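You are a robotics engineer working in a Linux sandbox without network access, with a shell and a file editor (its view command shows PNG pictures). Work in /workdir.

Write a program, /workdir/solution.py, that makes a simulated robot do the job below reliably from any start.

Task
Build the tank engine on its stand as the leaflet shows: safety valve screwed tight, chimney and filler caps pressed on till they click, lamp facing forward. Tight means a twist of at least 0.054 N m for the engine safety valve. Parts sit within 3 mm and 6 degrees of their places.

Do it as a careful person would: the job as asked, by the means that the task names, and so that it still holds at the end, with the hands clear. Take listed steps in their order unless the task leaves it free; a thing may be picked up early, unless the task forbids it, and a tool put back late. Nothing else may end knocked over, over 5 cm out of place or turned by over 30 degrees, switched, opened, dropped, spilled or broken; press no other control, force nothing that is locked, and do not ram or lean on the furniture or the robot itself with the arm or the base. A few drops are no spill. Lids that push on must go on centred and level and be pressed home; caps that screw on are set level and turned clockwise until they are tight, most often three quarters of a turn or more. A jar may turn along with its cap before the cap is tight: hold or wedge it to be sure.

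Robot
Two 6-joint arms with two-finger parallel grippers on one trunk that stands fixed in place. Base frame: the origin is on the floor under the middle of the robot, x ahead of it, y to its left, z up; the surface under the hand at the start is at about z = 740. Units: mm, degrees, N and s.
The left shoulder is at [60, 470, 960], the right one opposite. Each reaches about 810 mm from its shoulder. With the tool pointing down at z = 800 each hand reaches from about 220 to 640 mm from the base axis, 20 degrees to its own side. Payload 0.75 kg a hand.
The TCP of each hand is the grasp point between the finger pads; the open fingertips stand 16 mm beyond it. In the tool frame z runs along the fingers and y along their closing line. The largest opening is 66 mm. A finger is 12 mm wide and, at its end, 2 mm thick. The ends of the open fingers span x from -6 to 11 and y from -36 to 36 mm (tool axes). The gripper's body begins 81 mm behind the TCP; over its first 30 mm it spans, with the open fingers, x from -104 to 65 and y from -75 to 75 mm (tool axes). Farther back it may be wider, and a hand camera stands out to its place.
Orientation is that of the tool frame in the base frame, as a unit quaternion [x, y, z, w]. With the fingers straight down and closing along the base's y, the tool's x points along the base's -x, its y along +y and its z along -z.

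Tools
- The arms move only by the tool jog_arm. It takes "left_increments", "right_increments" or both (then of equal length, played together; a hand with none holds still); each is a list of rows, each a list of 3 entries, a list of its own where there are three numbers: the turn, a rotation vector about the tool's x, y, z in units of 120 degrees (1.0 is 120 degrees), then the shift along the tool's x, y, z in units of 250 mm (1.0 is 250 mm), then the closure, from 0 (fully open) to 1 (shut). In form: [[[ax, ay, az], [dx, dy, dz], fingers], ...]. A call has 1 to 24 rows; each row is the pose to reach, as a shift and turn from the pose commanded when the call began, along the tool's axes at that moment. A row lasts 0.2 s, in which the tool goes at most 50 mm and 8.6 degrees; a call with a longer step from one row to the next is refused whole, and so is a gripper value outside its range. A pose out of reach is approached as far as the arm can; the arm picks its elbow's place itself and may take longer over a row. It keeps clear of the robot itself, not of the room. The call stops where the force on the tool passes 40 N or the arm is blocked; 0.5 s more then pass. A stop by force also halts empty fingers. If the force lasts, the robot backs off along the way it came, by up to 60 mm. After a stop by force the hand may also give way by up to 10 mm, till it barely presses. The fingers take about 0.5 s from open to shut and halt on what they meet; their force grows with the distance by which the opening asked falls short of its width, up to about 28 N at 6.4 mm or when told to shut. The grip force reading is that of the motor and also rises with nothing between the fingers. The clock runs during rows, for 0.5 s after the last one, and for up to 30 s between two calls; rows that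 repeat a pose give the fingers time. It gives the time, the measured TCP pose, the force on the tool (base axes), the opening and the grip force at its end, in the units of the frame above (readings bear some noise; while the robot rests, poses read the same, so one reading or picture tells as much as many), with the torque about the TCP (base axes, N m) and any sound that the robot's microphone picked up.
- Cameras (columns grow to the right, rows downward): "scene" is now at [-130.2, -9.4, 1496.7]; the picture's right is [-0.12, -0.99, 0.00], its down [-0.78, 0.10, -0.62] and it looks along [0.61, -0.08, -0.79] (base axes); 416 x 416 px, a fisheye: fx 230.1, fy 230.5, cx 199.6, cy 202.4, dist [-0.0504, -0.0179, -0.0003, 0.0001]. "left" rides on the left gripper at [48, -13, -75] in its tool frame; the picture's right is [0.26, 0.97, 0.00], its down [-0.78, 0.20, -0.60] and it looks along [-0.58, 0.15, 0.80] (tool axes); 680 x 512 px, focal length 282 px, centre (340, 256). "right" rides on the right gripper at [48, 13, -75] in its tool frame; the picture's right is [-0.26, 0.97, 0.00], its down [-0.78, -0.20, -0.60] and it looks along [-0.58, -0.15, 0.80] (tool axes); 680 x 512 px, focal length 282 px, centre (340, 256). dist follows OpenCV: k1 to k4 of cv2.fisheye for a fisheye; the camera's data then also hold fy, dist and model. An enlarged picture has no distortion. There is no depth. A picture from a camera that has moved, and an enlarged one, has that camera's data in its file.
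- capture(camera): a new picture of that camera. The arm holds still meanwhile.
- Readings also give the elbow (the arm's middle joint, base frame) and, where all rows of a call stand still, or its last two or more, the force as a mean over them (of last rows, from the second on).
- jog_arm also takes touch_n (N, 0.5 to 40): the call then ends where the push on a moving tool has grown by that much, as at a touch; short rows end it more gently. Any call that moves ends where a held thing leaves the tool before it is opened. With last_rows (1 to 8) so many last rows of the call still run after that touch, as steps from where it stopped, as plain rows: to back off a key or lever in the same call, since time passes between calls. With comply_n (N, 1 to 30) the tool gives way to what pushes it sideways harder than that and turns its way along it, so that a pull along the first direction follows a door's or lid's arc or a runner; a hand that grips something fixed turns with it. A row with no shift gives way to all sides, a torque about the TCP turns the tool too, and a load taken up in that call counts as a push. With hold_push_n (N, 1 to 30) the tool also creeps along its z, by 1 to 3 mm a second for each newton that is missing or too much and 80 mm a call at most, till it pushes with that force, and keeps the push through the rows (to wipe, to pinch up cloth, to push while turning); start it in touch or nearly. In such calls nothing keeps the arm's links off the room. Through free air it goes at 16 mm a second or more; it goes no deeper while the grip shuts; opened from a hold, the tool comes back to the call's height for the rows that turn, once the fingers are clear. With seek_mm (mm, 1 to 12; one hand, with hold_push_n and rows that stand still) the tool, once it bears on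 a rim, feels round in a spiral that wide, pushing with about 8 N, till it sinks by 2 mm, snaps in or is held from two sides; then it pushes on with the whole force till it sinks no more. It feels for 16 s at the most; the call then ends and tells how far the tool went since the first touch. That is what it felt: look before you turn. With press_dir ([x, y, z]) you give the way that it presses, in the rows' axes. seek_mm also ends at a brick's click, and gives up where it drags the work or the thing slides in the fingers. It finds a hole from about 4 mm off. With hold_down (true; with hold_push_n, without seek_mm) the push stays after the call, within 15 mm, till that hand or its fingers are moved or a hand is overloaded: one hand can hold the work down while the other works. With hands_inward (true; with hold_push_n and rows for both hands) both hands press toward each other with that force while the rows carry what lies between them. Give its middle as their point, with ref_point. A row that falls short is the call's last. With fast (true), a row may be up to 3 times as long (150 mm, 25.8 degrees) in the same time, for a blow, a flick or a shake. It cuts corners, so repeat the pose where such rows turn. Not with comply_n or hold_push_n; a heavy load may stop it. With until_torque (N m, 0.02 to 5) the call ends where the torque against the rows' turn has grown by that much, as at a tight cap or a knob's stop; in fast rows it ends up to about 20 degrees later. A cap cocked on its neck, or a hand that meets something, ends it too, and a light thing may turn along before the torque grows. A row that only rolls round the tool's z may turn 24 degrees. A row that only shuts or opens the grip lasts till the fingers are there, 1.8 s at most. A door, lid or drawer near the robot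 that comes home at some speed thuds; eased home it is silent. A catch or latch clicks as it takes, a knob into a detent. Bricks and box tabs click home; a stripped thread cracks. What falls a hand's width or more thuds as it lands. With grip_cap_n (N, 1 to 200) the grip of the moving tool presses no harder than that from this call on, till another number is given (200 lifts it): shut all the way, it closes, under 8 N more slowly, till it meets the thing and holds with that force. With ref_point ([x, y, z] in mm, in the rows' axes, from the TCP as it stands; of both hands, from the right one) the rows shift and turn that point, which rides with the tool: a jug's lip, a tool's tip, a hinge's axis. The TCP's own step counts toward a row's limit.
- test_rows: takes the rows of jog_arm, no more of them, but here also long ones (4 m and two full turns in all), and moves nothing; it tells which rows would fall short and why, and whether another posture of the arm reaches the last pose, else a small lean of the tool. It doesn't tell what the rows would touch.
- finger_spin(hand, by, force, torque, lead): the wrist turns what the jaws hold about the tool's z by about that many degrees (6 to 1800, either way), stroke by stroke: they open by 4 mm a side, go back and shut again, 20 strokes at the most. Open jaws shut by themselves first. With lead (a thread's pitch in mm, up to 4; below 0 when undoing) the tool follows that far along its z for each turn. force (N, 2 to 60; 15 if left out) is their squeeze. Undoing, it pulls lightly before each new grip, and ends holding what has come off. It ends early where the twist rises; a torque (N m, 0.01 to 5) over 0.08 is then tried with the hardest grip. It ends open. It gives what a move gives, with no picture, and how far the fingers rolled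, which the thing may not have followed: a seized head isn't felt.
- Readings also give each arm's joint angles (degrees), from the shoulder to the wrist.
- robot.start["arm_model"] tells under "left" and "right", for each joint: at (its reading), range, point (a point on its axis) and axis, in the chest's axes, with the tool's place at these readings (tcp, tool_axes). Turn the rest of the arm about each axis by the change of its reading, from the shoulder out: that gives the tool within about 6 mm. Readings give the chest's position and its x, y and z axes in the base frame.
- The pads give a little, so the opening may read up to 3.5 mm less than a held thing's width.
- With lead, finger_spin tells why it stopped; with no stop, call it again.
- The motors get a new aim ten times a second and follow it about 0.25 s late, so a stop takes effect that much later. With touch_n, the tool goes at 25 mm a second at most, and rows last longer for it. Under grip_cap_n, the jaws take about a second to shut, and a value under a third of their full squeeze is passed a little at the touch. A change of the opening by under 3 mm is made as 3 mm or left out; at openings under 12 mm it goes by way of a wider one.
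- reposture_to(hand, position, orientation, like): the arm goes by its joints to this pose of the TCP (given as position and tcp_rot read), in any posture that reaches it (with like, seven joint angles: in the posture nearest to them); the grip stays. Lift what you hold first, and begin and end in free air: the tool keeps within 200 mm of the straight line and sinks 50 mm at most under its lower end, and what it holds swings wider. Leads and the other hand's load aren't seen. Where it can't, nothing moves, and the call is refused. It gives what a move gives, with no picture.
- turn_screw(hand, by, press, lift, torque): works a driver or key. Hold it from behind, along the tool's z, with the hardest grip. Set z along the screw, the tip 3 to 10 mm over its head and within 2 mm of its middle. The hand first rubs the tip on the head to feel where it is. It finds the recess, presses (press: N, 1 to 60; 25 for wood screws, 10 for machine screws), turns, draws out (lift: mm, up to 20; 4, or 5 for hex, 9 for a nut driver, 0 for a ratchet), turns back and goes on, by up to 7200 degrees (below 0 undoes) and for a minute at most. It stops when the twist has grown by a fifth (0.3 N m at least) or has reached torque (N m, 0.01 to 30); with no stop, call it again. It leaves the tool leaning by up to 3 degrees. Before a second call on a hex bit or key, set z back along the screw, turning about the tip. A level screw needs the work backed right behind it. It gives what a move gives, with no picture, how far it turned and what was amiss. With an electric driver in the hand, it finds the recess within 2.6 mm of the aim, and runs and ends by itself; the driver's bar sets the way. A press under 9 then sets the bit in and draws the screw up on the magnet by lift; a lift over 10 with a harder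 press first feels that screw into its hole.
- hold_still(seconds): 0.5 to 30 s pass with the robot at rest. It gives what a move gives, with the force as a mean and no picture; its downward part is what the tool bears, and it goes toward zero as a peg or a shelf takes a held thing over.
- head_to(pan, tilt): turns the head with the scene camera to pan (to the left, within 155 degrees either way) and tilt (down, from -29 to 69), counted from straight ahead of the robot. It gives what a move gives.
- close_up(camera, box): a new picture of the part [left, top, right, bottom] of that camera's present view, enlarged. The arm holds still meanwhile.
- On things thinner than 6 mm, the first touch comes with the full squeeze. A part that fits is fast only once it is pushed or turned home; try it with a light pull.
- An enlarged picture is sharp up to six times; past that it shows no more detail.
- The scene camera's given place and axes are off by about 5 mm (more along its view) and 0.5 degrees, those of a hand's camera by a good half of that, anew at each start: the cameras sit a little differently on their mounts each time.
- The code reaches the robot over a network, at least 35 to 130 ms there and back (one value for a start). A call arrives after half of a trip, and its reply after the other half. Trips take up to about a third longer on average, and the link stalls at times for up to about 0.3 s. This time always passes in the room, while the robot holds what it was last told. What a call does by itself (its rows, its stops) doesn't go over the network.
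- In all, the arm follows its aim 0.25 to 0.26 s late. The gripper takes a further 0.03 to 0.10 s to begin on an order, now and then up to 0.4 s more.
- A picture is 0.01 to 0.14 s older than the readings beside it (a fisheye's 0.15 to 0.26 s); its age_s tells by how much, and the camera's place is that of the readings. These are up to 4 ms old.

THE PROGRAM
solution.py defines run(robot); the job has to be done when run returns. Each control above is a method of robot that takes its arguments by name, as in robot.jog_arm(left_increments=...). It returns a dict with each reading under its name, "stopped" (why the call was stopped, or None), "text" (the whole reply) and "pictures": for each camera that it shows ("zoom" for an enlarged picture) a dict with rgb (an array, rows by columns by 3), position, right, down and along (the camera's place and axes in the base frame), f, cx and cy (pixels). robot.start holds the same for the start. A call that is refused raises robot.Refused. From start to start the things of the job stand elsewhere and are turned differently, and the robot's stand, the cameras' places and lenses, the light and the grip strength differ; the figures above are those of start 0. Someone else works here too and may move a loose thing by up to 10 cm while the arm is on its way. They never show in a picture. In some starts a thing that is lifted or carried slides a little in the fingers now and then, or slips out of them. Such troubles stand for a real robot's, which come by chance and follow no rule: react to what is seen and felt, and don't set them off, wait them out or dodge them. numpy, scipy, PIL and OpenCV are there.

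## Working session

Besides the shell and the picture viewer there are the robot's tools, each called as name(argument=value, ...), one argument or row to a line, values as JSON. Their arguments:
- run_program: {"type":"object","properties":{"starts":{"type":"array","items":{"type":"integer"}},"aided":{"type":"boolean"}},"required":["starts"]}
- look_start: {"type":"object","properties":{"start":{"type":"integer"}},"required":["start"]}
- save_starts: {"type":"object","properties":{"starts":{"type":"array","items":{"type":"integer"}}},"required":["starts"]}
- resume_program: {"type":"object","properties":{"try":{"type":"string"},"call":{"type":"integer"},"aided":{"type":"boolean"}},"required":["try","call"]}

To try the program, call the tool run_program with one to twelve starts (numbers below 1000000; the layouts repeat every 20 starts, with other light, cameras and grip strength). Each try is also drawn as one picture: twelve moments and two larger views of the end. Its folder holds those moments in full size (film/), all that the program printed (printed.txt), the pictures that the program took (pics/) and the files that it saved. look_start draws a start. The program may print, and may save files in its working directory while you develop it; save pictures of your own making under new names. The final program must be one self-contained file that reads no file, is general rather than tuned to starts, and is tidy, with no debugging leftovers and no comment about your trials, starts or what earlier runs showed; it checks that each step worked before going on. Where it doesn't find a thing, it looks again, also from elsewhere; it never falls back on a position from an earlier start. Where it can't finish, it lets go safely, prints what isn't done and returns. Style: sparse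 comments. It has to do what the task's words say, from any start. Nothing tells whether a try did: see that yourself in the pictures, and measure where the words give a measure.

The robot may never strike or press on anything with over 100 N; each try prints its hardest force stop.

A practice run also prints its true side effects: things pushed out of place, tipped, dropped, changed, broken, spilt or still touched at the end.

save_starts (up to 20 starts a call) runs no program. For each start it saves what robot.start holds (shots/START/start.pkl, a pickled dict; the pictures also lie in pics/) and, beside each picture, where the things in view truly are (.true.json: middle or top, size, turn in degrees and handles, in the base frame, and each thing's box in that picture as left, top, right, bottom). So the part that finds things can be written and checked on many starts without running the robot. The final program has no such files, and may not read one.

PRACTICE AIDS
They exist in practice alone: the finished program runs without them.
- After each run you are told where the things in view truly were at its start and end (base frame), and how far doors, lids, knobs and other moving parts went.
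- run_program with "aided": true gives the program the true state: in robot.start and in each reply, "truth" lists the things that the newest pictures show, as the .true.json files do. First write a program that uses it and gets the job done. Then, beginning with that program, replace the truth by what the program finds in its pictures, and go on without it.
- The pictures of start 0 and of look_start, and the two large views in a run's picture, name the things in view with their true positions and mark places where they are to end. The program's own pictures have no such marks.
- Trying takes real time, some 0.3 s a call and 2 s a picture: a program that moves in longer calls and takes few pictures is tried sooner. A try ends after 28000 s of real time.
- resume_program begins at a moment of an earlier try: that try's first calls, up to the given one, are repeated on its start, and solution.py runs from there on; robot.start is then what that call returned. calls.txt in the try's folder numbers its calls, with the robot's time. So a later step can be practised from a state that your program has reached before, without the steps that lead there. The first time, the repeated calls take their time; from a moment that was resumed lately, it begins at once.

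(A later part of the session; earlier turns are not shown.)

View /workdir/v/a.png

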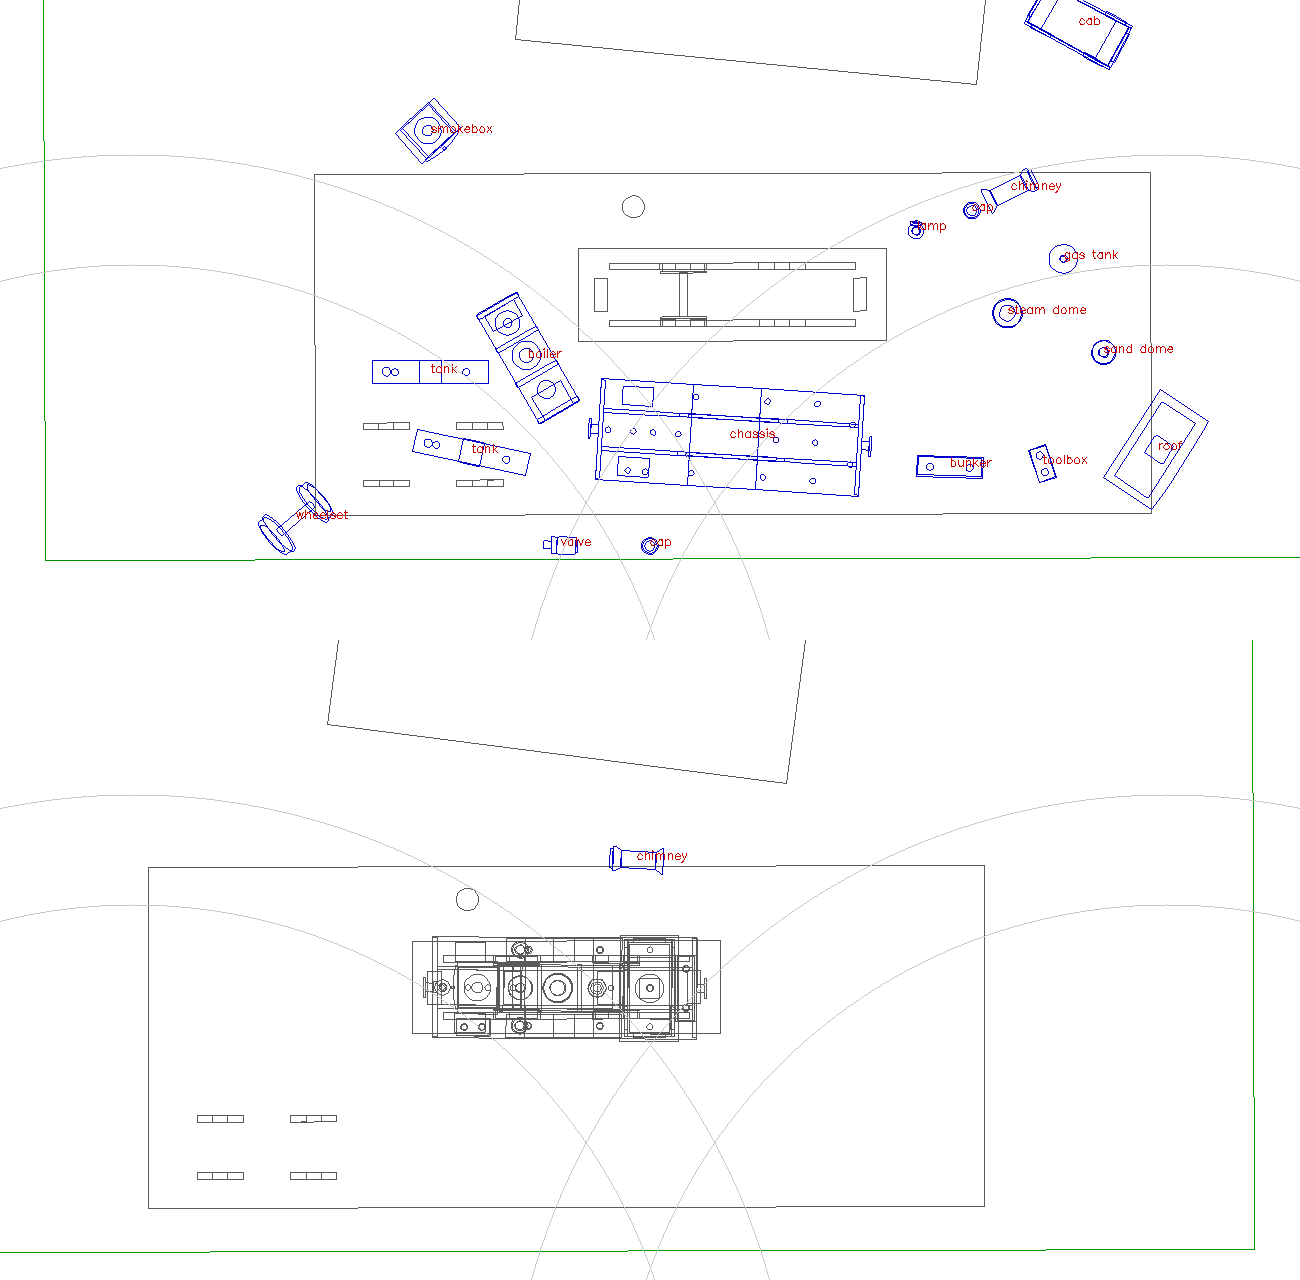

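View /workdir/v/b.png

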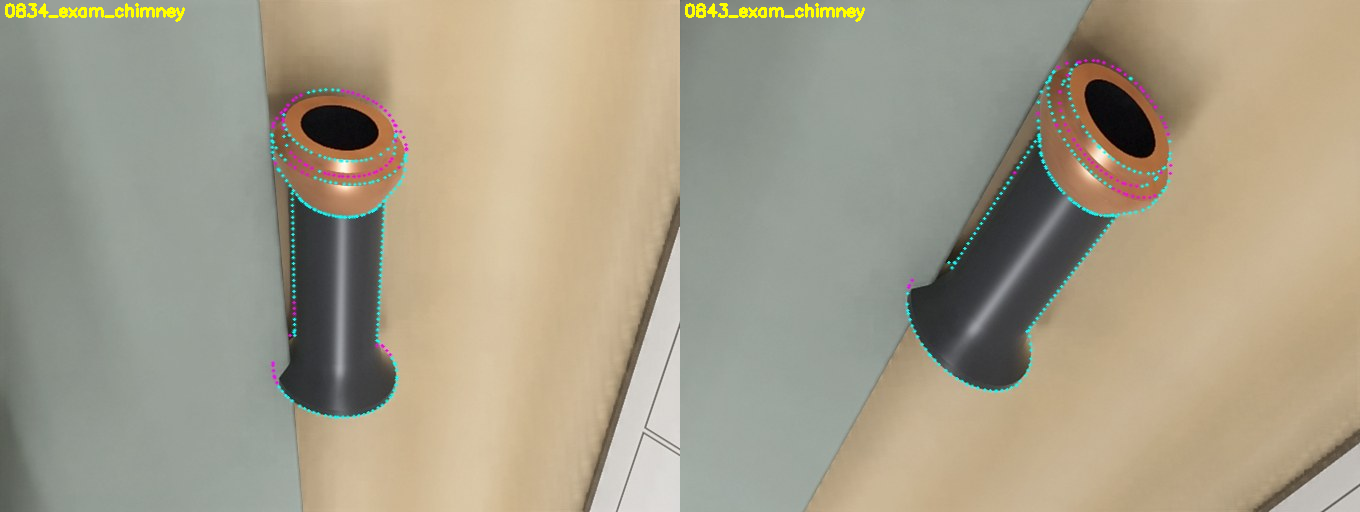

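```bash
cd /workdir; wc -l src/*.py; cat src/i_build.py
```

```text
   144 src/a_base.py
   153 src/b_shape.py
   200 src/c_models.py
   312 src/d_vision.py
   327 src/e_search.py
   314 src/f_arm.py
   397 src/g_scene.py
   289 src/h_plan.py
   436 src/i_build.py
  2572 total
from h_plan import *


# ---------------------------------------------------------------- building

# A seat: the kind of part, what it goes on and where, and the drops that lead there, each (forward, from, to) of that place.
Seat = namedtuple("Seat", "kind on place drops")
PINS = [(0, 11, 0.4)]
SEATS = {
    "front wheelset": Seat("wheelset", "stand", (45, 0, 35), [(0, 10, 0.3)]),
    "rear wheelset": Seat("wheelset", "stand", (-45, 0, 35), [(0, 10, 0.3)]),
    "chassis": Seat("chassis", "stand", (2, 0, 61), [(0, 34, 0.5)]),
    "toolbox": Seat("toolbox", "chassis", (83, 36, 0), PINS),
    "right tank": Seat("tank", "chassis", (0.5, -34.5, 0), PINS),
    "left tank": Seat("tank", "chassis", (0.5, 34.5, 0), PINS),
    "lamp": Seat("lamp", "chassis", (111, 0, 0), PINS),
    "smokebox": Seat("smokebox", "chassis", (79, 0, 0), PINS),
    "boiler": Seat("boiler", "chassis", (3, 0, 0), [(-2.5, 50, 39), *PINS]),
    "safety valve": Seat("valve", "boiler", (-33, 0, 65.5), [(0, 10.5, 3.5)]),
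    "sand dome": Seat("sand dome", "boiler", (37, 0, 58), [(0, 13, 0.7)]),
    "steam dome": Seat("steam dome", "boiler", (3, 0, 58), [(0, 13, 0.7)]),
    "bunker": Seat("bunker", "chassis", (-110.5, 0, 0), PINS),
    "gas tank": Seat("gas tank", "chassis", (-77.5, 0, 0), PINS),
    "cab": Seat("cab", "chassis", (-77.5, 0, 0), [(-1.8, 62, 51), (0.4, 41.5, 31), *PINS]),
    "roof": Seat("roof", "cab", (0, 0, 77.8), [(0, 10, 0.4)]),
    "right filler cap": Seat("cap", "right tank", (40, 0, 29), [(0, 11, 3)]),
    "left filler cap": Seat("cap", "left tank", (40, 0, 29), [(0, 11, 3)]),
    "chimney": Seat("chimney", "smokebox", (0, 0, 61), [(0, 14, 4)]),
}
FASTENED = ("valve", "cap", "chimney")
HOVER, PITCH, VALVE_GRIP = 42, 1.5, 20
TROUBLES = (Setback, ValueError, IndexError, ZeroDivisionError)


class Builder:
    def __init__(self, robot):
        self.scene, self.fitted = Scene(robot), {}
        self.shunned, self.misses, self.doubts, self.clicked = [], 0, 0, False
        self.taken_at = self.held_width = None

    def seat_pose(self, name):
        seat = SEATS[name]
        if name == "chassis" and {"front wheelset", "rear wheelset"} <= set(self.fitted):
            front, rear = (self.fitted[end + " wheelset"].local[:3, 3] for end in ("front", "rear"))
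            return self.scene.bench.T @ frame(swing([1, 0, 0], (front - rear) * [1, 1, 0]),
                                              (front + rear) / 2 * [1, 1, 0] + seat.place)
        below = self.fitted[seat.on].T if seat.on in self.fitted else self.seat_pose(seat.on)
        return below @ shift(seat.place)

    def planner(self, part, name=None, ignored=()):
        """A planner for a part's way to a seat, by default the next one of its kind."""
        free = [other for other in SEATS if other not in self.fitted]
        name = name or next(other for other in free if SEATS[other].kind == part.kind)
        ghosts = [Body(SEATS[n].kind, SHAPES[SEATS[n].kind], self.seat_pose(n)) for n in free[:free.index(name)]]
        drops = SEATS[name].drops
        return Planner(self.scene, part, self.seat_pose(name) @ shift(0, 0, drops[-1][2]), drops[0][1] + 5, ghosts, ignored)

    def socket_of(self, part):
        """The seat in which a part stands that is screwed or pressed on, and so must not be lifted; or None."""
        for name, seat in SEATS.items():
            if seat.kind == part.kind and seat.kind in FASTENED and seat.on in self.fitted and name not in self.fitted:
                T = inv(self.seat_pose(name)) @ part.T
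                if norm(T[:2, 3]) < 3 and abs(T[2, 3]) < seat.drops[-1][2] + 3.3 and T[2, 2] > 0.95:
                    return name
        return None

    def straighten(self, part):
        """Takes a part that stands in its socket to stand upright there, which a single view can't tell as well."""
        if name := self.socket_of(part):
            seat = self.seat_pose(name)
            height = np.clip(apply(inv(seat), part.middle)[2] - part.shape.middle[2], 0, None)
            part.T, part.rivals = nearest_twin(part.kind, seat @ shift(0, 0, height), part.T), []

    # ---- taking hold and letting go

    def way_out(self, arm, T):
        """The freest straight way for the empty hand from a pose."""
        sideways = unit(UP - T[:3, 1] * T[2, 1])
        ways = np.vstack([sideways, unit(between(sideways, -T[:3, 2], 4))])
        poses = arm.within_reach(frame(p=ways[:, None] * np.linspace(3, HOVER, 8)[:, None]) @ T)
        room = hand_gaps(poses.reshape(-1, 4, 4), arm.opening, self.scene.obstacles(), 8.0).reshape(len(ways), -1)
        return ways[np.argmax(room.min(1) + room.mean(1) + 0.3 * np.arange(len(ways)) / len(ways))]

    def take(self, part, leg, force=200):
        """Takes hold of a part as a leg has it; False if the part turns out to lie otherwise."""
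        scene, arm = self.scene, leg.arm
        arm.opening, assumed = min(leg.width + leg.spare, OPEN), part.T
        grasp = leg.source @ leg.grasp
        way = self.way_out(arm, grasp)
        self.shunned.append((arm, grasp))
        scene.travel(arm, shift(HOVER * way) @ grasp)
        if not scene.confirm(arm, scene.look(arm), part):
            raise Setback(f"the {part.kind} isn't where it was")
        self.straighten(part)
        if doubtful(part) and self.doubts < 3 or not alike(part.kind, part.T, assumed, 4 + self.doubts, 5 + 2 * self.doubts):
            self.shunned.pop()
            self.doubts += 1
            return False
        grasp = part.T @ inv(assumed) @ grasp
        arm.settle(shift(5.5 * way) @ grasp, -way, PAD[None], 0.9)
        if arm.creep(grasp, PAD, -way) > 3.5:
            arm.move(shift(HOVER * way) @ grasp, pace=15)
            raise Setback(f"the fingers didn't get round the {part.kind}")
        slack = inv(arm.tool.T) @ grasp
        arm.grip(0, grip_cap_n=force)
        if abs(arm.width + 0.8 - leg.width) > min(4, 0.6 * leg.width):
            arm.grip(leg.width + leg.spare)
            arm.move(shift(HOVER * way) @ grasp, pace=15)
            raise Setback(f"the fingers missed the {part.kind}")
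        self.shunned.pop()
        part.carrier, arm.load, self.taken_at, self.held_width, self.doubts = arm.tool, part, arm.tool.T, arm.width, 0
        part.local = shift(slack[0, 3], 0, slack[2, 3]) @ inv(leg.grasp)
        return True

    def check_load(self, arm):
        """Whether the held part still sits in the fingers as it did."""
        if arm.width < 0.4 * self.held_width:
            raise Setback(f"the {arm.load.kind} slipped out of the fingers")
        self.doubts = 0 if self.scene.look_at_load(arm) else self.doubts + 1
        return not self.doubts

    def unload(self, arm):
        part, T = arm.load, arm.load.T
        part.carrier, part.local, arm.load, self.doubts = None, T, None, 0

    def release(self, arm):
        """Opens as far as there is room and draws the hand away."""
        openings = np.minimum(self.held_width + np.arange(DROP_SPARE, 18, 2), OPEN)
        room = hand_gaps(np.array([arm.tool.T] * len(openings)), openings, self.scene.obstacles())
        self.unload(arm)
        arm.grip(openings[np.argmax(np.minimum(room + 1, (openings - self.held_width) / 2))])
        arm.move(shift(HOVER * self.way_out(arm, arm.tool.T)) @ arm.tool.T, pace=9)

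    def put_down(self, arm, target, insist=False):
        part = arm.load
        self.scene.travel(arm, shift(0, 0, 22) @ target @ inv(part.local))
        if insist or self.check_load(arm):
            goal = nearest_twin(part.kind, target, part.T) @ inv(part.local)
            arm.move(shift(0, 0, 5) @ goal, pace=8)
            arm.creep(goal, PAD, -UP)
            self.release(arm)
            self.misses = 0

    def put_back(self, arm):
        """Puts the held part down where it was taken from, however it sits in the fingers."""
        there = arm.load.at(self.taken_at @ arm.load.local)
        sunk = min(gap_below(there, [self.scene.bench, self.scene.table]), 0)
        self.put_down(arm, shift(0, 0, -sunk) @ there.T, insist=True)

    # ---- putting a part on the engine

    def insert(self, arm, name, target):
        """Lowers the held part into its seat, makes it fast and lets go; False if it is still in the hand."""
        part, drops = arm.load, SEATS[name].drops
        rest = inv(self.seat_pose(name) @ shift(0, 0, drops[-1][2])) @ target
        aside = RANDOM.normal(0, 0.7, 2) * (self.misses > 0) + [0, 0.8 * (part.kind == "chassis")]

        def tool_at(forward, up):
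            return self.seat_pose(name) @ shift(forward + aside[0], aside[1], up) @ rest @ inv(part.local)

        self.scene.travel(arm, tool_at(drops[0][0], drops[0][1] + RUN))
        if not self.check_load(arm):
            return False
        span = 0 if part.kind in (*ROUND, "lamp") else np.minimum(0.6 * part.shape.high, 45) * [1, 1, 0]
        feet = apply(part.local, np.array([[1], [-1]]) * span + UP * part.shape.low[2] * (part.kind != "wheelset"))
        arm.clicked = False
        for forward, high, low in drops:
            arm.settle(tool_at(forward, high), -UP, feet, 1 if forward else 0.5)
            if not arm.lower(tool_at(forward, low), feet.mean(0), 2 if part.kind in FASTENED else 3):
                self.scene.lift(arm, tool_at(forward, drops[0][1] + RUN))
                self.misses += 1
                raise Setback(f"the {name} didn't go down")
        self.make_fast(arm, name, 1200)
        return True

    def make_fast(self, arm, name, degrees):
        """Screws or presses the held part on, where it is one that needs it, and lets go."""
        part = arm.load
        try:
            if part.kind == "valve":
                self.screw(arm, name, degrees)
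            elif part.kind == "chimney" or part.kind == "cap" and self.may_press(arm, name):
                self.press(arm, name, part.local[:3, 3])
        finally:
            self.release(arm)
            self.clicked |= arm.clicked

    def may_press(self, arm, name):
        """Whether a cap is held firmly and level, with room for the hand to follow it home."""
        cap, home = arm.load, nearest_twin("cap", self.seat_pose(name), arm.load.T)
        firm = norm(cap.middle - apply(arm.tool.T, PAD)) < 3.2 and angle(cap.T[:3, 2], UP) < 4
        return firm and hand_gaps((home @ inv(cap.local))[None], arm.width + DROP_SPARE, self.scene.obstacles())[0] > 1.2

    def press(self, arm, name, point):
        """Presses a part home, a little toward the engine's middle line so as not to tip the engine."""
        aside = apply(inv(self.scene.bench.T), self.seat_pose(name)[:3, 3])[1]
        arm.press(unit(-UP - aside / 250 * self.scene.bench.T[:3, 1]), point)

    def poke(self, cap, name, count=2500):
        """Presses a cap home with the shut fingertips; returns the arm, or None if the cap turns out to lie otherwise."""
        scene, top = self.scene, shift(0, 0, cap.shape.high[2])
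        R = rot(RANDOM.normal(0, 14, (count, 3)) * [1, 1, 0]) @ about("z", RANDOM.uniform(0, 360, count)) @ DOWN
        tips = TIP - np.clip(R[:, 2, :2] * 10, -1, 1) @ [[4, 0, 0], [0, 1, 0]]
        T = frame(R, (self.seat_pose(name) @ top)[:3, 3] - np.einsum("nij,nj->ni", R, tips))
        cost = np.array([strain(arm, T, 12) for arm in scene.arms]) + 5 * np.abs(R[:, 2, 0])
        able = np.isfinite(cost).any(0)
        cost[:, able] += crowding(hand_gaps(T[able], 0, scene.obstacles(cap)) - 1)
        k, i = np.unravel_index(cost.argmin(), cost.shape)
        if not np.isfinite(cost[k, i]):
            raise Setback(f"no hand gets at the {name}")
        arm, assumed = scene.arms[k], self.seat_pose(name)
        arm.opening = 0
        scene.travel(arm, shift(0, 0, HOVER) @ T[i])
        if not scene.confirm(arm, scene.look(arm), cap) or self.socket_of(cap) != name:
            return None
        home = self.seat_pose(name) @ inv(assumed) @ T[i]
        arm.settle(shift(0, 0, 9) @ home, -UP, tips[i][None], 0.7)
        arm.clicked = False
        try:
            arm.creep(shift(0, 0, 2) @ home, tips[i], -UP)
            self.press(arm, name, tips[i])
        finally:
            self.clicked |= arm.clicked
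        arm.move(shift(0, 0, HOVER) @ home, pace=9)
        return arm

    def screw(self, arm, name, degrees):
        """Turns the held valve clockwise, stroke by stroke, with a grip that slips once the valve is tight."""
        part, foot = arm.load, arm.load.T[:3, 3]
        height = np.clip(apply(inv(self.seat_pose(name)), foot)[2], 0, 5)
        poses = turned(turned(arm.tool.T, swing(part.T[:3, 2], UP), foot), about("z", np.arange(70, -61, -5)), foot)
        free = np.isfinite(strain(arm, poses, 0, slack=3)) & (hand_gaps(shift(0, 0, -height) @ poses, 26, self.scene.obstacles()) > 3)
        first, last = 14 - np.argmin(np.r_[free[13::-1], False]), 14 + np.argmin(np.r_[free[15:], False])
        if last - first < 5:
            raise Setback("there is no room to turn the valve")
        begin, done, bias = 14, 0, np.zeros(3)
        arm.grip(0, grip_cap_n=VALVE_GRIP)
        for _ in range(45):
            end = min(last, begin + (degrees - done) // 5)
            arm.move(*shift(bias - 1.5 * UP) @ poses[begin:end + 1], pace=12)
            sunk = min(PITCH * (end - begin) / 72, height)
            done, height, poses, begin = done + 5 * (end - begin), height - sunk, shift(0, 0, -sunk) @ poses, first + 2
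            if done >= degrees:
                break
            arm.grip(26)
            for back in (end, begin, begin):
                arm.move(*shift(bias) @ poses[first:back + 1][::-1], *shift(bias) @ poses[first + 1:begin + 1], pace=25)
                miss = arm.short_of(poses[begin], PAD)
                bias += 0.7 * miss
                if norm(miss * [1, 1, 0.5]) < 1.3:
                    break
            arm.grip(0)
            if abs(arm.width - self.held_width) > 3:
                raise Setback("the fingers missed the valve")

    def retake(self, part, name):
        """Takes hold of a part in its socket to screw or press it on; returns the arm, or None if it turns out to lie otherwise."""
        leg, height = self.planner(part, name).in_place(), (inv(self.seat_pose(name)) @ part.T)[2, 3]
        if leg is None:
            raise Setback(f"no hand gets at the {name}")
        if not self.take(part, leg, VALVE_GRIP if part.kind == "valve" else 200):
            return None
        leg.arm.clicked = False
        self.make_fast(leg.arm, name, 90 if height < 1 else 450 + 240 * int(height))
        return leg.arm

    def fasten(self, part, name):
        """Works on a part that stands in its socket; True if it is fast and seated then."""
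        self.straighten(part)
        before, arm = part.T, (self.poke if part.kind == "cap" else self.retake)(part, name)
        if arm is None:
            return False
        if part.kind != "valve":
            if not self.clicked:
                raise Setback(f"the {name} didn't click")
            return self.seated(arm, part, name)
        # These strokes turn a loose valve's hexagon by half a face.
        part.T = nearest_twin(part.kind, part.T, before)
        return self.seated(arm, part, name) and abs((heading(part.T) - heading(before) + 30) % 60 - 30) < 12

    def seated(self, arm, part, name):
        """Looks, from more than one side if need be, whether a part has come to rest in its seat."""
        scene, views, others = self.scene, [], self.scene.things(part)
        part.sights, part.rivals = [], []
        for attempt in range(3):
            if attempt or part.kind in ("lamp", "valve"):
                arm = scene.peer(part, toward=-UP - scene.bench.T[:3, 0] if part.kind == "lamp" else None)
            view = scene.look(arm)
            seat = nearest_twin(part.kind, self.seat_pose(name), part.T)
            body = part.at(seat)
            views.append(arm.close_up(view, body))
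            part.sights.append(body.middle - view.eye)
            fit(views, [body], {body: leeway(2, 3)}, others, (4, 2, 1), guesses=200)
            for span, step in {"lamp": [(180, 20), (12, 2)], "valve": [(30, 4)]}.get(part.kind, ()):
                spin(views, body, others, span, step)
            if evidence(views, body, others).match > 0.52:
                part.T = body.T
                home = alike(part.kind, body.T, seat, 1.5 if part.kind in FASTENED else 2.2, 3.8)
                if attempt or home and angle(part.sights[-1], -UP) > 15:
                    return home
            elif attempt:
                break
        scene.confirm(arm, view, part)
        return False

    def adopt(self, part, name):
        """Counts a seated part to the engine."""
        seen = nearest_twin(part.kind, part.T, self.seat_pose(name))
        part.carrier, self.fitted[name] = self.fitted[SEATS[name].on], part
        part.T = seen if SEATS[name].on == "stand" else self.seat_pose(name)
        self.scene.loose.remove(part)
        self.scene.built.append(part)

    # ---- the order of things

    def shut_in(self, part, name):
        """Whether the engine will be in the way of a part by the time it is due."""
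        if apply(inv(self.scene.bench.T), part.middle)[1] > -30:
            return False
        planner = self.planner(part, name, self.scene.loose)
        later = planner.picks(planner.obstacles + planner.ghosts)[0].min()
        return later > 7 and later > planner.picks(planner.obstacles)[0].min() + 2.5

    def deliver(self, arm, name, early):
        """Takes the held part a step on; True if it is fast and seated then."""
        part = arm.load
        due = part.kind == SEATS[name].kind
        leg = self.planner(part, name if due else None).first_leg(early=early or not due or self.misses > 1)
        if leg is None or self.doubts > 3:
            self.shunned.append((arm, self.taken_at))
            self.put_back(arm)
        elif not leg.final:
            self.put_down(arm, leg.target)
        elif self.insert(arm, name, leg.target) and (part.kind not in ("cap", "chimney") or self.clicked):
            return self.seated(arm, part, name) and part.kind != "valve"
        return False

    def fetch(self, parts, name, early):
        """Picks up the handiest of some parts, or first a neighbour that is in its way."""
        planners = [self.planner(part, name) for part in parts]
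        plans = [(leg, planner.part) for planner in planners if (leg := planner.first_leg(self.shunned, early))]
        if not plans or min(leg.cost for leg, _ in plans) > 12:
            blockers = [planner.blocker() for planner in planners]
            others = [other for other in blockers if other and other not in parts] if all(blockers) else []
            plans = [(leg, other) for other in others if (leg := self.planner(other).first_leg(self.shunned, True))] or plans
        if not plans:
            for part in parts:
                part.rivals, part.sights = [(0, inv(part.T) @ T) for T in look_alikes(part)], part.sights[-1:]
            raise Setback(f"there is no way to bring the {name} to its place")
        leg, part = min(plans, key=lambda plan: plan[0].cost)
        if self.take(part, leg):
            self.clicked = False
            self.scene.lift(leg.arm, shift(0, 0, 18) @ leg.arm.tool.T)
            self.check_load(leg.arm)

    def advance(self, name, early):
        """Does the next thing for a seat; True once nothing is left to do."""
        scene, kind = self.scene, SEATS[name].kind
        holder = next((arm for arm in scene.arms if arm.load), None)
        if holder:
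            part = holder.load
            done = self.deliver(holder, name, early)
        else:
            scene.survey([] if early else [kind])
            parts = [part for part in scene.loose if part.kind == kind and self.socket_of(part) in (None, name)]
            part = next((part for part in parts if self.socket_of(part)), None)
            parts = [part for part in parts if not early or self.shut_in(part, name)]
            if not parts and not early:
                raise Setback(f"the {name} isn't in sight")
            if part is None:
                if parts:
                    self.fetch(parts, name, early)
                return not parts
            done = self.fasten(part, name)
        if done:
            self.adopt(part, name)
        return done

    def recover(self):
        for arm in self.scene.arms:
            with suppress(Setback):
                self.scene.steady(arm)
            if arm.load and arm.width < 0.4 * self.held_width:
                part = arm.load
                self.unload(arm)
                self.scene.forget(part)

    def bring(self, name, early=False):
        """Brings a part to its seat; early, it only fetches parts of that kind out from behind the stand."""
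        self.shunned, self.misses, self.doubts, self.clicked, setbacks = [], 0, 0, False, 0
        for _ in range(10 if early else 30):
            try:
                if self.advance(name, early):
                    return
            except TROUBLES as trouble:
                print(f"{name}: {trouble}")
                self.recover()
                setbacks += 1
                if setbacks > (2 if early else 6):
                    break
        self.empty_hands()

    def empty_hands(self):
        for arm in self.scene.arms:
            for let_go in (self.put_back, self.put_back, self.release):
                if arm.load:
                    with suppress(*TROUBLES):
                        let_go(arm)
                    self.recover()

    def build(self):
        scene = self.scene
        scene.find_parts(scene.find_fixtures(), 2)
        self.fitted["stand"] = scene.bench
        for arm in scene.arms:
            scene.calibrate(arm)
        scene.survey(KIT)
        for name in list(SEATS)[:2:-1]:
            self.bring(name, early=True)
        for name in SEATS:
            if SEATS[name].on in self.fitted:
                self.bring(name)


def run(robot):
    builder = Builder(robot)
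    try:
        builder.build()
    except TROUBLES as trouble:
        print(trouble)
    builder.empty_hands()
    for arm in builder.scene.arms:
        with suppress(*TROUBLES):
            builder.scene.park(arm)
    undone = [name for name in SEATS if name not in builder.fitted]
    print("Not done: " + ", ".join(undone) if undone else "The engine is built.")
```

```bash
cd /workdir; cat src/h_plan.py
```

```text
from g_scene import *


# ---------------------------------------------------------------- ways to hold a part

TIP = np.array([2.8, 0, 17.0])
Grasps = namedtuple("Grasps", "tool width cost")
# Where on the pad a part is met: aside of its middle line and behind its tip, and a cost.
BITES = ((0, 5.5, 0), (0, 3, 0.6), (3, 3, 1.6), (-3, 3, 1.6))
PLAIN = ("wheelset", "chassis", "toolbox", "sand dome", "steam dome", "bunker", "gas tank", "cab")


def level_axis(degrees):
    return about("z", degrees)[:, 1]


def rolled_axis(degrees):
    return about("x", degrees)[:, 1]


def pinches(kind):
    """Where a part can be pinched: the middle, the closing line, the width there and a cost."""
    X, Y, Z = np.eye(3)
    turns, rolls = range(0, 180, 15), (0, -12, 12, -24, 24, -36, 36, -48, 48)
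    return {
        "wheelset": [((0, 0, 0), X, 7, 0)],
        "chassis": [((3, s * 31, -3.5), Y, 30, 0) for s in SIDES],
        "toolbox": [((0, 0, 9), Y, 15.5, 0), ((0, 0, 9), X, 30.5, 0.3), ((0, 0, 9), Z, 17.6, 1)],
        "tank": [((x, 0, 19), Y, 21, abs(x) / 25) for x in (-42, -28, -14, 0, 14, 28, 42)]
                + [((40, 0, 32.5), level_axis(a), 7.7, 8) for a in (45, 90, 135)] + [((0, 0, 14.5), Z, 29, 2)],
        "lamp": [((0, 0, 13), level_axis(a), 14, 0) for a in range(-45, 46, 15)] + [((0, 0, 12.5), Z, 25, 2)]
                + [((0.7, 0, 13), level_axis(a), 16, 1.5) for a in range(60, 121, 15)] + [((0, 0, 3.5), level_axis(a), 14, 2) for a in turns],
        "smokebox": [((0, 0, 36), rolled_axis(a), 48, abs(a) / 30) for a in rolls]
                    + [((2, y, z), X, 39.5, 1) for y, z in ((0, 51), (11, 36), (-11, 36))]
                    + [((0, 0, z), level_axis(a), 9.6, z / 2 - 30) for z in (65.5, 67.5) for a in turns],
        "boiler": [((x, 0, 36), rolled_axis(a), 42, toll + abs(a) / 30) for x, toll in ((-27, 9), (-6, 0), (9, 0.4)) for a in rolls]
                  + [((3, 0, 62), level_axis(a), 13, 3) for a in turns] + [((3, 0, 41), Z, 52, 3)],
        "valve": [((0, 0, 14), Y, 16, 0), ((0, 0, 18), Y, 16, 0.3), ((0, 0, 2.5), Y, 16, 3), ((0, 0, 8.5), Z, 30.6, 2)],
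        "sand dome": [((0, 0, 9), Y, 20.8, 0)],
        "steam dome": [((0, 0, 11), Y, 24.9, 0)],
        "bunker": [((0, y, 25), X, 18.5, abs(y) / 25) for y in (-16, 0, 16)] + [((0, 0, 22), Y, 60, 1.5)],
        "gas tank": [((0, 0, z), Y, 25.5, abs(z - 26) / 25) for z in (18, 26, 33)],
        "cab": [((0, y, z), X, 45, abs(y) / 25) for y, z in ((0, 74), (0, 58), (-9, 74), (9, 74), (-30, 45), (30, 45))]
               + [((x, s * 42.75, 79), Y, 2.5, 4) for x in (-9, 0, 9) for s in SIDES]
               + [((s * 21.25, 0, 77), X, 2.5, 3) for s in SIDES] + [((x, s * 43, 21.4), Z, 42.8, 4) for x in (-4, 0, 4) for s in SIDES],
        "roof": [((0, 0, 20), X, 17.8, 0), ((0, 0, 20), Y, 17.8, 0.3)] + [((0, y, 10), X, 53, 1 + abs(y) / 25) for y in (-20, 0, 20)],
        "cap": [((0, 0, 6.5), Y, 15, 0), ((0, 0, 8.5), Y, 15, 0.6), ((0, 0, 10.3), Y, 15, 1.5), ((0, 0, 6.1), Z, 12.3, 2)],
        "chimney": [((0, 0, z), Y, 15.5, abs(z - 26) / 20) for z in (16, 24, 31)] + [((0, 0, 44), Y, 21.6, 2), ((0, 0, 24), Z, 48, 3)],
    }[kind]


@cache
def grasps(kind):
    """Poses of the tool in a part's frame at which the pads, and nothing else, meet the part."""
    part, found = Body(kind, SHAPES[kind], np.eye(4)), []
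    for middle, axis, width, cost in pinches(kind):
        x = unit(np.cross(axis, UP if abs(axis[2]) < 0.9 else [1, 0, 0]))
        flips = [axis] if kind in ROUND and not axis[2] else [axis, -axis]
        leans = np.arange(-180, 180, 5.0)
        if kind == "wheelset" or kind in ROUND and axis[2]:
            leans = leans[np.abs(leans) < (16 if kind == "wheelset" else 6)]
        for y in flips:
            z = rot(np.multiply.outer(leans, axis)) @ np.cross(x, -axis)
            R = np.stack([np.cross(y, z), np.broadcast_to(y, z.shape), z], -1)
            for aside, bite, toll in BITES[:4 if kind == "cap" else 1 if kind in PLAIN else 2]:
                T = frame(R, middle - R @ (TIP + [aside, 0, -bite]))
                T = T[hand_gaps(T, width + 2.4, [part], 3.0) > -0.6] if width < 63 else T
                T = T[pad_gaps(T, width, part) > -0.7]
                found += [(pose, width, cost + toll) for pose in T]
    return Grasps(*map(np.array, zip(*found)))


def pad_gaps(T, width, part):
    points = hand_points(T, width)[:, HAND_POINTS[:, 2] > -12]
    return gaps(points, np.zeros(points.shape[1]), [part], 3.0)


# ---------------------------------------------------------------- plans to bring a part to its place

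Leg = namedtuple("Leg", "cost arm grasp width spare source target final")
PICK_SPARE, DROP_SPARE, REGRASP = 11, 4, 4
HAVENS = np.array([(290, 0), (370, 0)] + [(x, s * y) for s in SIDES for x, y in ((390, 130), (420, 330), (560, 260))])
CELL = 4


def strain(arm, T, rise, weight=0, slack=0):
    """How awkward tool poses are for an arm, also when raised; infinite where it can't take them."""
    cost = (angle(T[..., :3, 2], -UP) / 45) ** 2 + (angle(T[..., :3, :3] @ arm.camera.local[:3, 2], -UP) / 70) ** 2
    for q, spare in ((arm.joints(T), slack), (arm.joints(shift(0, 0, rise) @ T), slack + 5)):
        room = np.minimum(q - Q_LOW, Q_HIGH - q)
        cost = cost + np.maximum(1 - room / [5, 10, 26 + 30 * weight, 15, 12, 10], 0) ** 2 @ [1, 1, 2.5, 1, 1, 1]
        cost = np.where((room + np.multiply.outer(spare, [0.5, 0.1, 1, 0.5, 0.3, 0.5])).min(-1) > 0, cost, np.inf)
    if weight > 0.2:
        cost = cost + 5 * np.maximum(overload(arm.hand, arm.joints(T), weight) + 0.2, 0)
    wrist = (T[..., :3, 3] - WRIST * T[..., :3, 2] - SHOULDER[arm.hand])[..., :2]
    return np.where(norm(wrist) > 200, cost, np.inf)


def crowding(gap):
    cost = 0.5 * np.maximum(1 - gap / 12, 0) + 3 * np.maximum(1 - gap / 4, 0) ** 2 + 8 * np.maximum(0.5 - gap, 0)
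    return np.where(gap > -1.2, cost, np.inf)


def cheapest(options):
    """Of some tuples of arrays that begin with a cost for each arm and grasp, the entries of least cost."""
    columns = [np.array(column) for column in zip(*options)]
    best = (columns[0].argmin(0), *np.indices(columns[0].shape[1:]))
    return [column[best] for column in columns]


def stances(kind, inverted):
    """Poses, on a top at height 0, in which a part may be put down on its way; upside down only if it is so already."""
    turns, heights = rests(SHAPES[kind])
    if kind == "wheelset":
        return [shift(0, 0, 21)]
    poses = [] if kind == "valve" else [shift(0, 0, -SHAPES[kind].low[2])]
    ups = turns[np.argmin(np.abs(turns[:, 2, 2])), 2:] if kind in ROUND else np.vstack([np.eye(3)[:2], -np.eye(3)[:2]])
    for up in [*(() if kind in ("chassis", "roof") else ups), *[-UP] * inverted]:
        k = np.argmax(turns[:, 2] @ up)
        if angle(turns[k, 2], up) < 16:
            poses.append(frame(turns[k], heights[k] * UP - turns[k] @ SHAPES[kind].middle))
    return poses


def floor_plan(scene, obstacles):
    """Cells of the board and the table, with their distance from any thing and from any edge."""
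    low, size = np.array([-620, -200]), (110, 310)
    taken, edges = np.zeros(size, np.uint8), np.ones(size, np.uint8)

    def outline(corners):
        return cv2.convexHull(np.int32(np.round((corners[:, :2] - low) / CELL)))

    for body in obstacles:
        corners = apply(inv(scene.bench.T) @ body.T, body.shape.corners)
        if body.kind in ("table", "board"):
            cv2.polylines(edges, [outline(corners)], True, 0)
        else:
            for piece in np.split(corners, body.shape.first_corner[1:]):
                cv2.fillConvexPoly(taken, outline(piece), 1)
    x, y = np.meshgrid(low[0] + CELL * np.arange(size[1]), low[1] + CELL * np.arange(size[0]))
    level = np.where((np.abs(x) < 380) & (np.abs(y - 45) < 155), 0, -9)
    return np.stack([x, y, level], -1), [CELL * cv2.distanceTransform(free, cv2.DIST_L2, 5) for free in (1 - taken, edges)]


class Planner:
    """Finds the cheapest chain of picks and put-downs, by either arm, that ends at a part's seat.

    Ghosts are the parts that will be on the engine by the time this one is due."""

    def __init__(self, scene, part, seat, rise, ghosts=(), ignored=()):
        self.scene, self.part, self.seat, self.rise = scene, part, seat, rise
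        self.twins, self.weight = symmetries(part.kind, 48), WEIGHTS.get(part.kind, 0)
        self.obstacles, self.ghosts = scene.obstacles(part, *ignored), list(ghosts)
        self.holder = next((arm for arm in scene.arms if arm.load is part), None)
        self.grasps = grasps(part.kind)
        if self.holder:
            held = inv(part.local)[None], [self.holder.width], [np.inf]
            self.grasps = Grasps(*map(np.concatenate, zip(self.grasps, held)))

    def holds(self, pose, spare, rise, obstacles, wanted=True, sweep=0):
        """For each arm and grasp: the least cost of it on the part at a pose, and the twin of that pose that gives it.

        With a sweep, so many twins to either side count too. The grasp that a hand has now is judged leniently."""
        tool, width, toll = self.grasps
        poses = pose @ self.twins
        T = poses[None] @ tool[:, None]
        steep = (T[..., 2, 2] < -0.25) & np.reshape(wanted, (-1, 1))
        cost = np.full((2,) + steep.shape, np.inf)
        for k, arm in enumerate(self.scene.arms):
            cost[k, steep] = strain(arm, T[steep], rise, self.weight, 3 * np.isinf(toll)[np.nonzero(steep)[0]])
        able = np.isfinite(cost).any(0)
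        g = np.nonzero(able)[0]
        cost[:, able] += crowding(hand_gaps(T[able], np.minimum(width + spare, OPEN)[g], obstacles, 12.0) + np.isinf(toll)[g])
        cost = np.max([np.roll(cost, step, 2) for step in range(-sweep, sweep + 1)], 0)
        return cost.min(2), poses[cost.argmin(2)]

    def picks(self, obstacles, shunned=()):
        """For each arm and grasp: the least cost of picking the part up, the pose that it's taken for, and the spare opening.

        Where no good grasp is in reach, the pads may twist a light part into one."""
        part, found = self.part, []
        tries = [(0, PICK_SPARE, 0), (0, 5, 1.5)] + [(s * a, PICK_SPARE + a / 3, 2 + a / 8) for a in (12, 24, 36, 48) for s in SIDES]
        for twist, spare, toll in tries[:2 if part.kind == "chassis" or not self.scene.grounds(part) else None]:
            if found and min(cost.min() for cost, *_ in found) < toll + 2.5:
                break
            cost, poses = self.holds(turned(part.T, about("z", twist), part.middle), spare, 15, obstacles)
            k, g = np.nonzero(np.isfinite(cost))
            T = poses[k, g] @ self.grasps.tool[g]
            if twist:
                cost[k, g] += crowding(hand_gaps(T, np.minimum(self.grasps.width[g] + spare, OPEN), [part], 4.0))
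            for arm, failed in shunned:
                cost[k, g] += 5 * (k == self.scene.arms.index(arm)) * (np.sum(T[:, :3, :3] * failed[:3, :3], (1, 2)) > 2.9)
            found.append((cost + toll + self.grasps.cost, poses, np.full(cost.shape, spare)))
        return cheapest(found)

    def drops(self, seat, obstacles):
        """For each arm and grasp: the least cost of bringing the part to its seat, and the pose that it has there.

        The valve needs room for a stroke. A cap may be let go of higher up, or aslant, on its neck."""
        tries = [(np.eye(4), 0, 0)]
        if self.part.kind == "valve":
            tries = [(np.eye(4), 6, 0), (np.eye(4), 4, 1.5), (np.eye(4), 2, 5)]
        if self.part.kind == "cap":
            tries += [(frame(about("x", a), 2.5 * UP), 0, 1.5 + a ** 2 / 36) for a in (0, 6, -6, 12, -12)]
        found = []
        for change, sweep, toll in tries:
            cost, poses = self.holds(seat @ change, 10 if sweep else DROP_SPARE, self.rise, obstacles, sweep=sweep)
            found.append((cost + toll, poses))
        return cheapest(found)

    def in_place(self):
        """How to take hold of the part again where it stands in its socket, or None."""
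        cost, poses = self.drops(self.part.T, self.obstacles)
        k, g = np.unravel_index((cost + self.grasps.cost).argmin(), cost.shape)
        leg = Leg(cost[k, g], self.scene.arms[k], self.grasps.tool[g], self.grasps.width[g], 10, poses[k, g], poses[k, g], True)
        return leg if np.isfinite(leg.cost) else None

    def blocker(self):
        """A loose part that makes this one much harder to pick up, or None."""
        loose = [other for other in self.scene.loose if other is not self.part]
        crowded = self.picks(self.obstacles)[0].min()
        if crowded > 9:
            cost, poses, spares = self.picks([body for body in self.obstacles if body not in loose])
            k, g = np.unravel_index(cost.argmin(), cost.shape)
            if cost[k, g] < crowded - 7:
                T, opening = (poses[k, g] @ self.grasps.tool[g])[None], min(self.grasps.width[g] + spares[k, g], OPEN)
                return min(loose, key=lambda other: hand_gaps(T, opening, [other])[0])
        return None

    def stages(self):
        """Poses for putting the part down, with the cost of each arm and grasp there, heeding only the top below."""
        scene, (tool, width, _) = self.scene, self.grasps
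        floor = Body("board", SHAPES["board"], np.eye(4))
        cells, (room, inland) = floor_plan(scene, self.obstacles + self.ghosts)
        places = apply(scene.bench.T, cells)
        remote = norm(places[None, ..., :2] - HAVENS[:, None, None])
        for stance in stances(self.part.kind, bool(self.part.T[2, 2] < -0.8)):
            upright = self.part.kind in ROUND and abs(stance[2, 2]) > 0.99
            local = (stance @ self.twins)[None] @ tool[:, None]
            cost = np.full(local.shape[:2], np.inf)
            steep = local[..., 2, 2] < -0.5
            cost[steep] = crowding(hand_gaps(local[steep], np.minimum(width + PICK_SPARE, OPEN)[np.nonzero(steep)[0]], [floor], 12.0))
            g, s = np.nonzero(np.isfinite(cost))
            for yaw in frame(about("z", np.arange(0, 1 if upright else 360, 20))) if len(g) else ():
                foot = np.round(apply(yaw @ stance, hull_corners(self.part.shape))[:, :2] / CELL).astype(np.int32)
                middle = np.abs(foot).max()
                kernel = cv2.fillConvexPoly(np.zeros((2 * middle + 1,) * 2, np.uint8), cv2.convexHull(foot + middle), 1)
                clear, level = (cv2.erode(x, kernel, borderValue=0) for x in (room, inland))
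                worth = np.where((clear > 10) & (level > 6), np.minimum(clear, 55) + np.minimum(level, 20), -np.inf) - 0.6 * remote
                for k in {np.argmax(w) for w in worth if np.isfinite(w.max())}:
                    pose = scene.bench.T @ shift(cells.reshape(-1, 3)[k]) @ yaw
                    costs = np.full((2, len(tool)), np.inf, np.float32)
                    for row, arm in zip(costs, scene.arms):
                        np.minimum.at(row, g, strain(arm, pose @ local[g, s], 15, self.weight) + cost[g, s])
                    yield pose @ stance, costs + np.float32(max(1 - clear.ravel()[k] / 40, 0))

    def first_leg(self, shunned=(), early=False):
        """What to do next with the part, or None; early, it only goes to where it can be fetched from later."""
        scene, grasp, later = self.scene, self.grasps, self.obstacles + self.ghosts
        if self.holder:
            first = np.full((2, len(grasp.tool)), np.inf)
            first[scene.arms.index(self.holder), -1] = 0
            sources, spares = np.broadcast_to(self.part.T, first.shape + (4, 4)), np.full(first.shape, PICK_SPARE)
        else:
            first, sources, spares = self.picks(self.obstacles, shunned)

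        def leg(entry, targets, rest, final):
            k, g = np.unravel_index((first + entry).argmin(), first.shape)
            return Leg(first[k, g] + entry[k, g] + rest, scene.arms[k], grasp.tool[g], grasp.width[g], spares[k, g],
                       sources[k, g], targets[k, g], final)

        last, targets = self.drops(self.seat, later)
        best = leg(last, targets, np.inf if early else 0, True)
        stages = list(self.stages()) if best.cost > (25 if self.holder else 10) and np.isfinite(first).any() else []
        costs, checked = np.float32([cost for _, cost in stages]), {}
        for _ in range(80 if stages else 0):
            onward = last
            for _ in range(3):
                rest = (costs + np.float32(grasp.cost + onward)).min((1, 2)) + REGRASP
                onward = np.minimum(last, (costs + rest[:, None, None]).min(0))
            total = (np.float32(first) + costs).min((1, 2)) + rest
            i = total.argmin()
            if not total[i] < best.cost:
                break
            if i in checked:
                best = leg(costs[i], checked[i], rest[i], False)
                break
            costs[i], checked[i] = self.holds(stages[i][0], PICK_SPARE, 15, later, np.isfinite(costs[i]).any(0))
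        return best if np.isfinite(best.cost) else None
```

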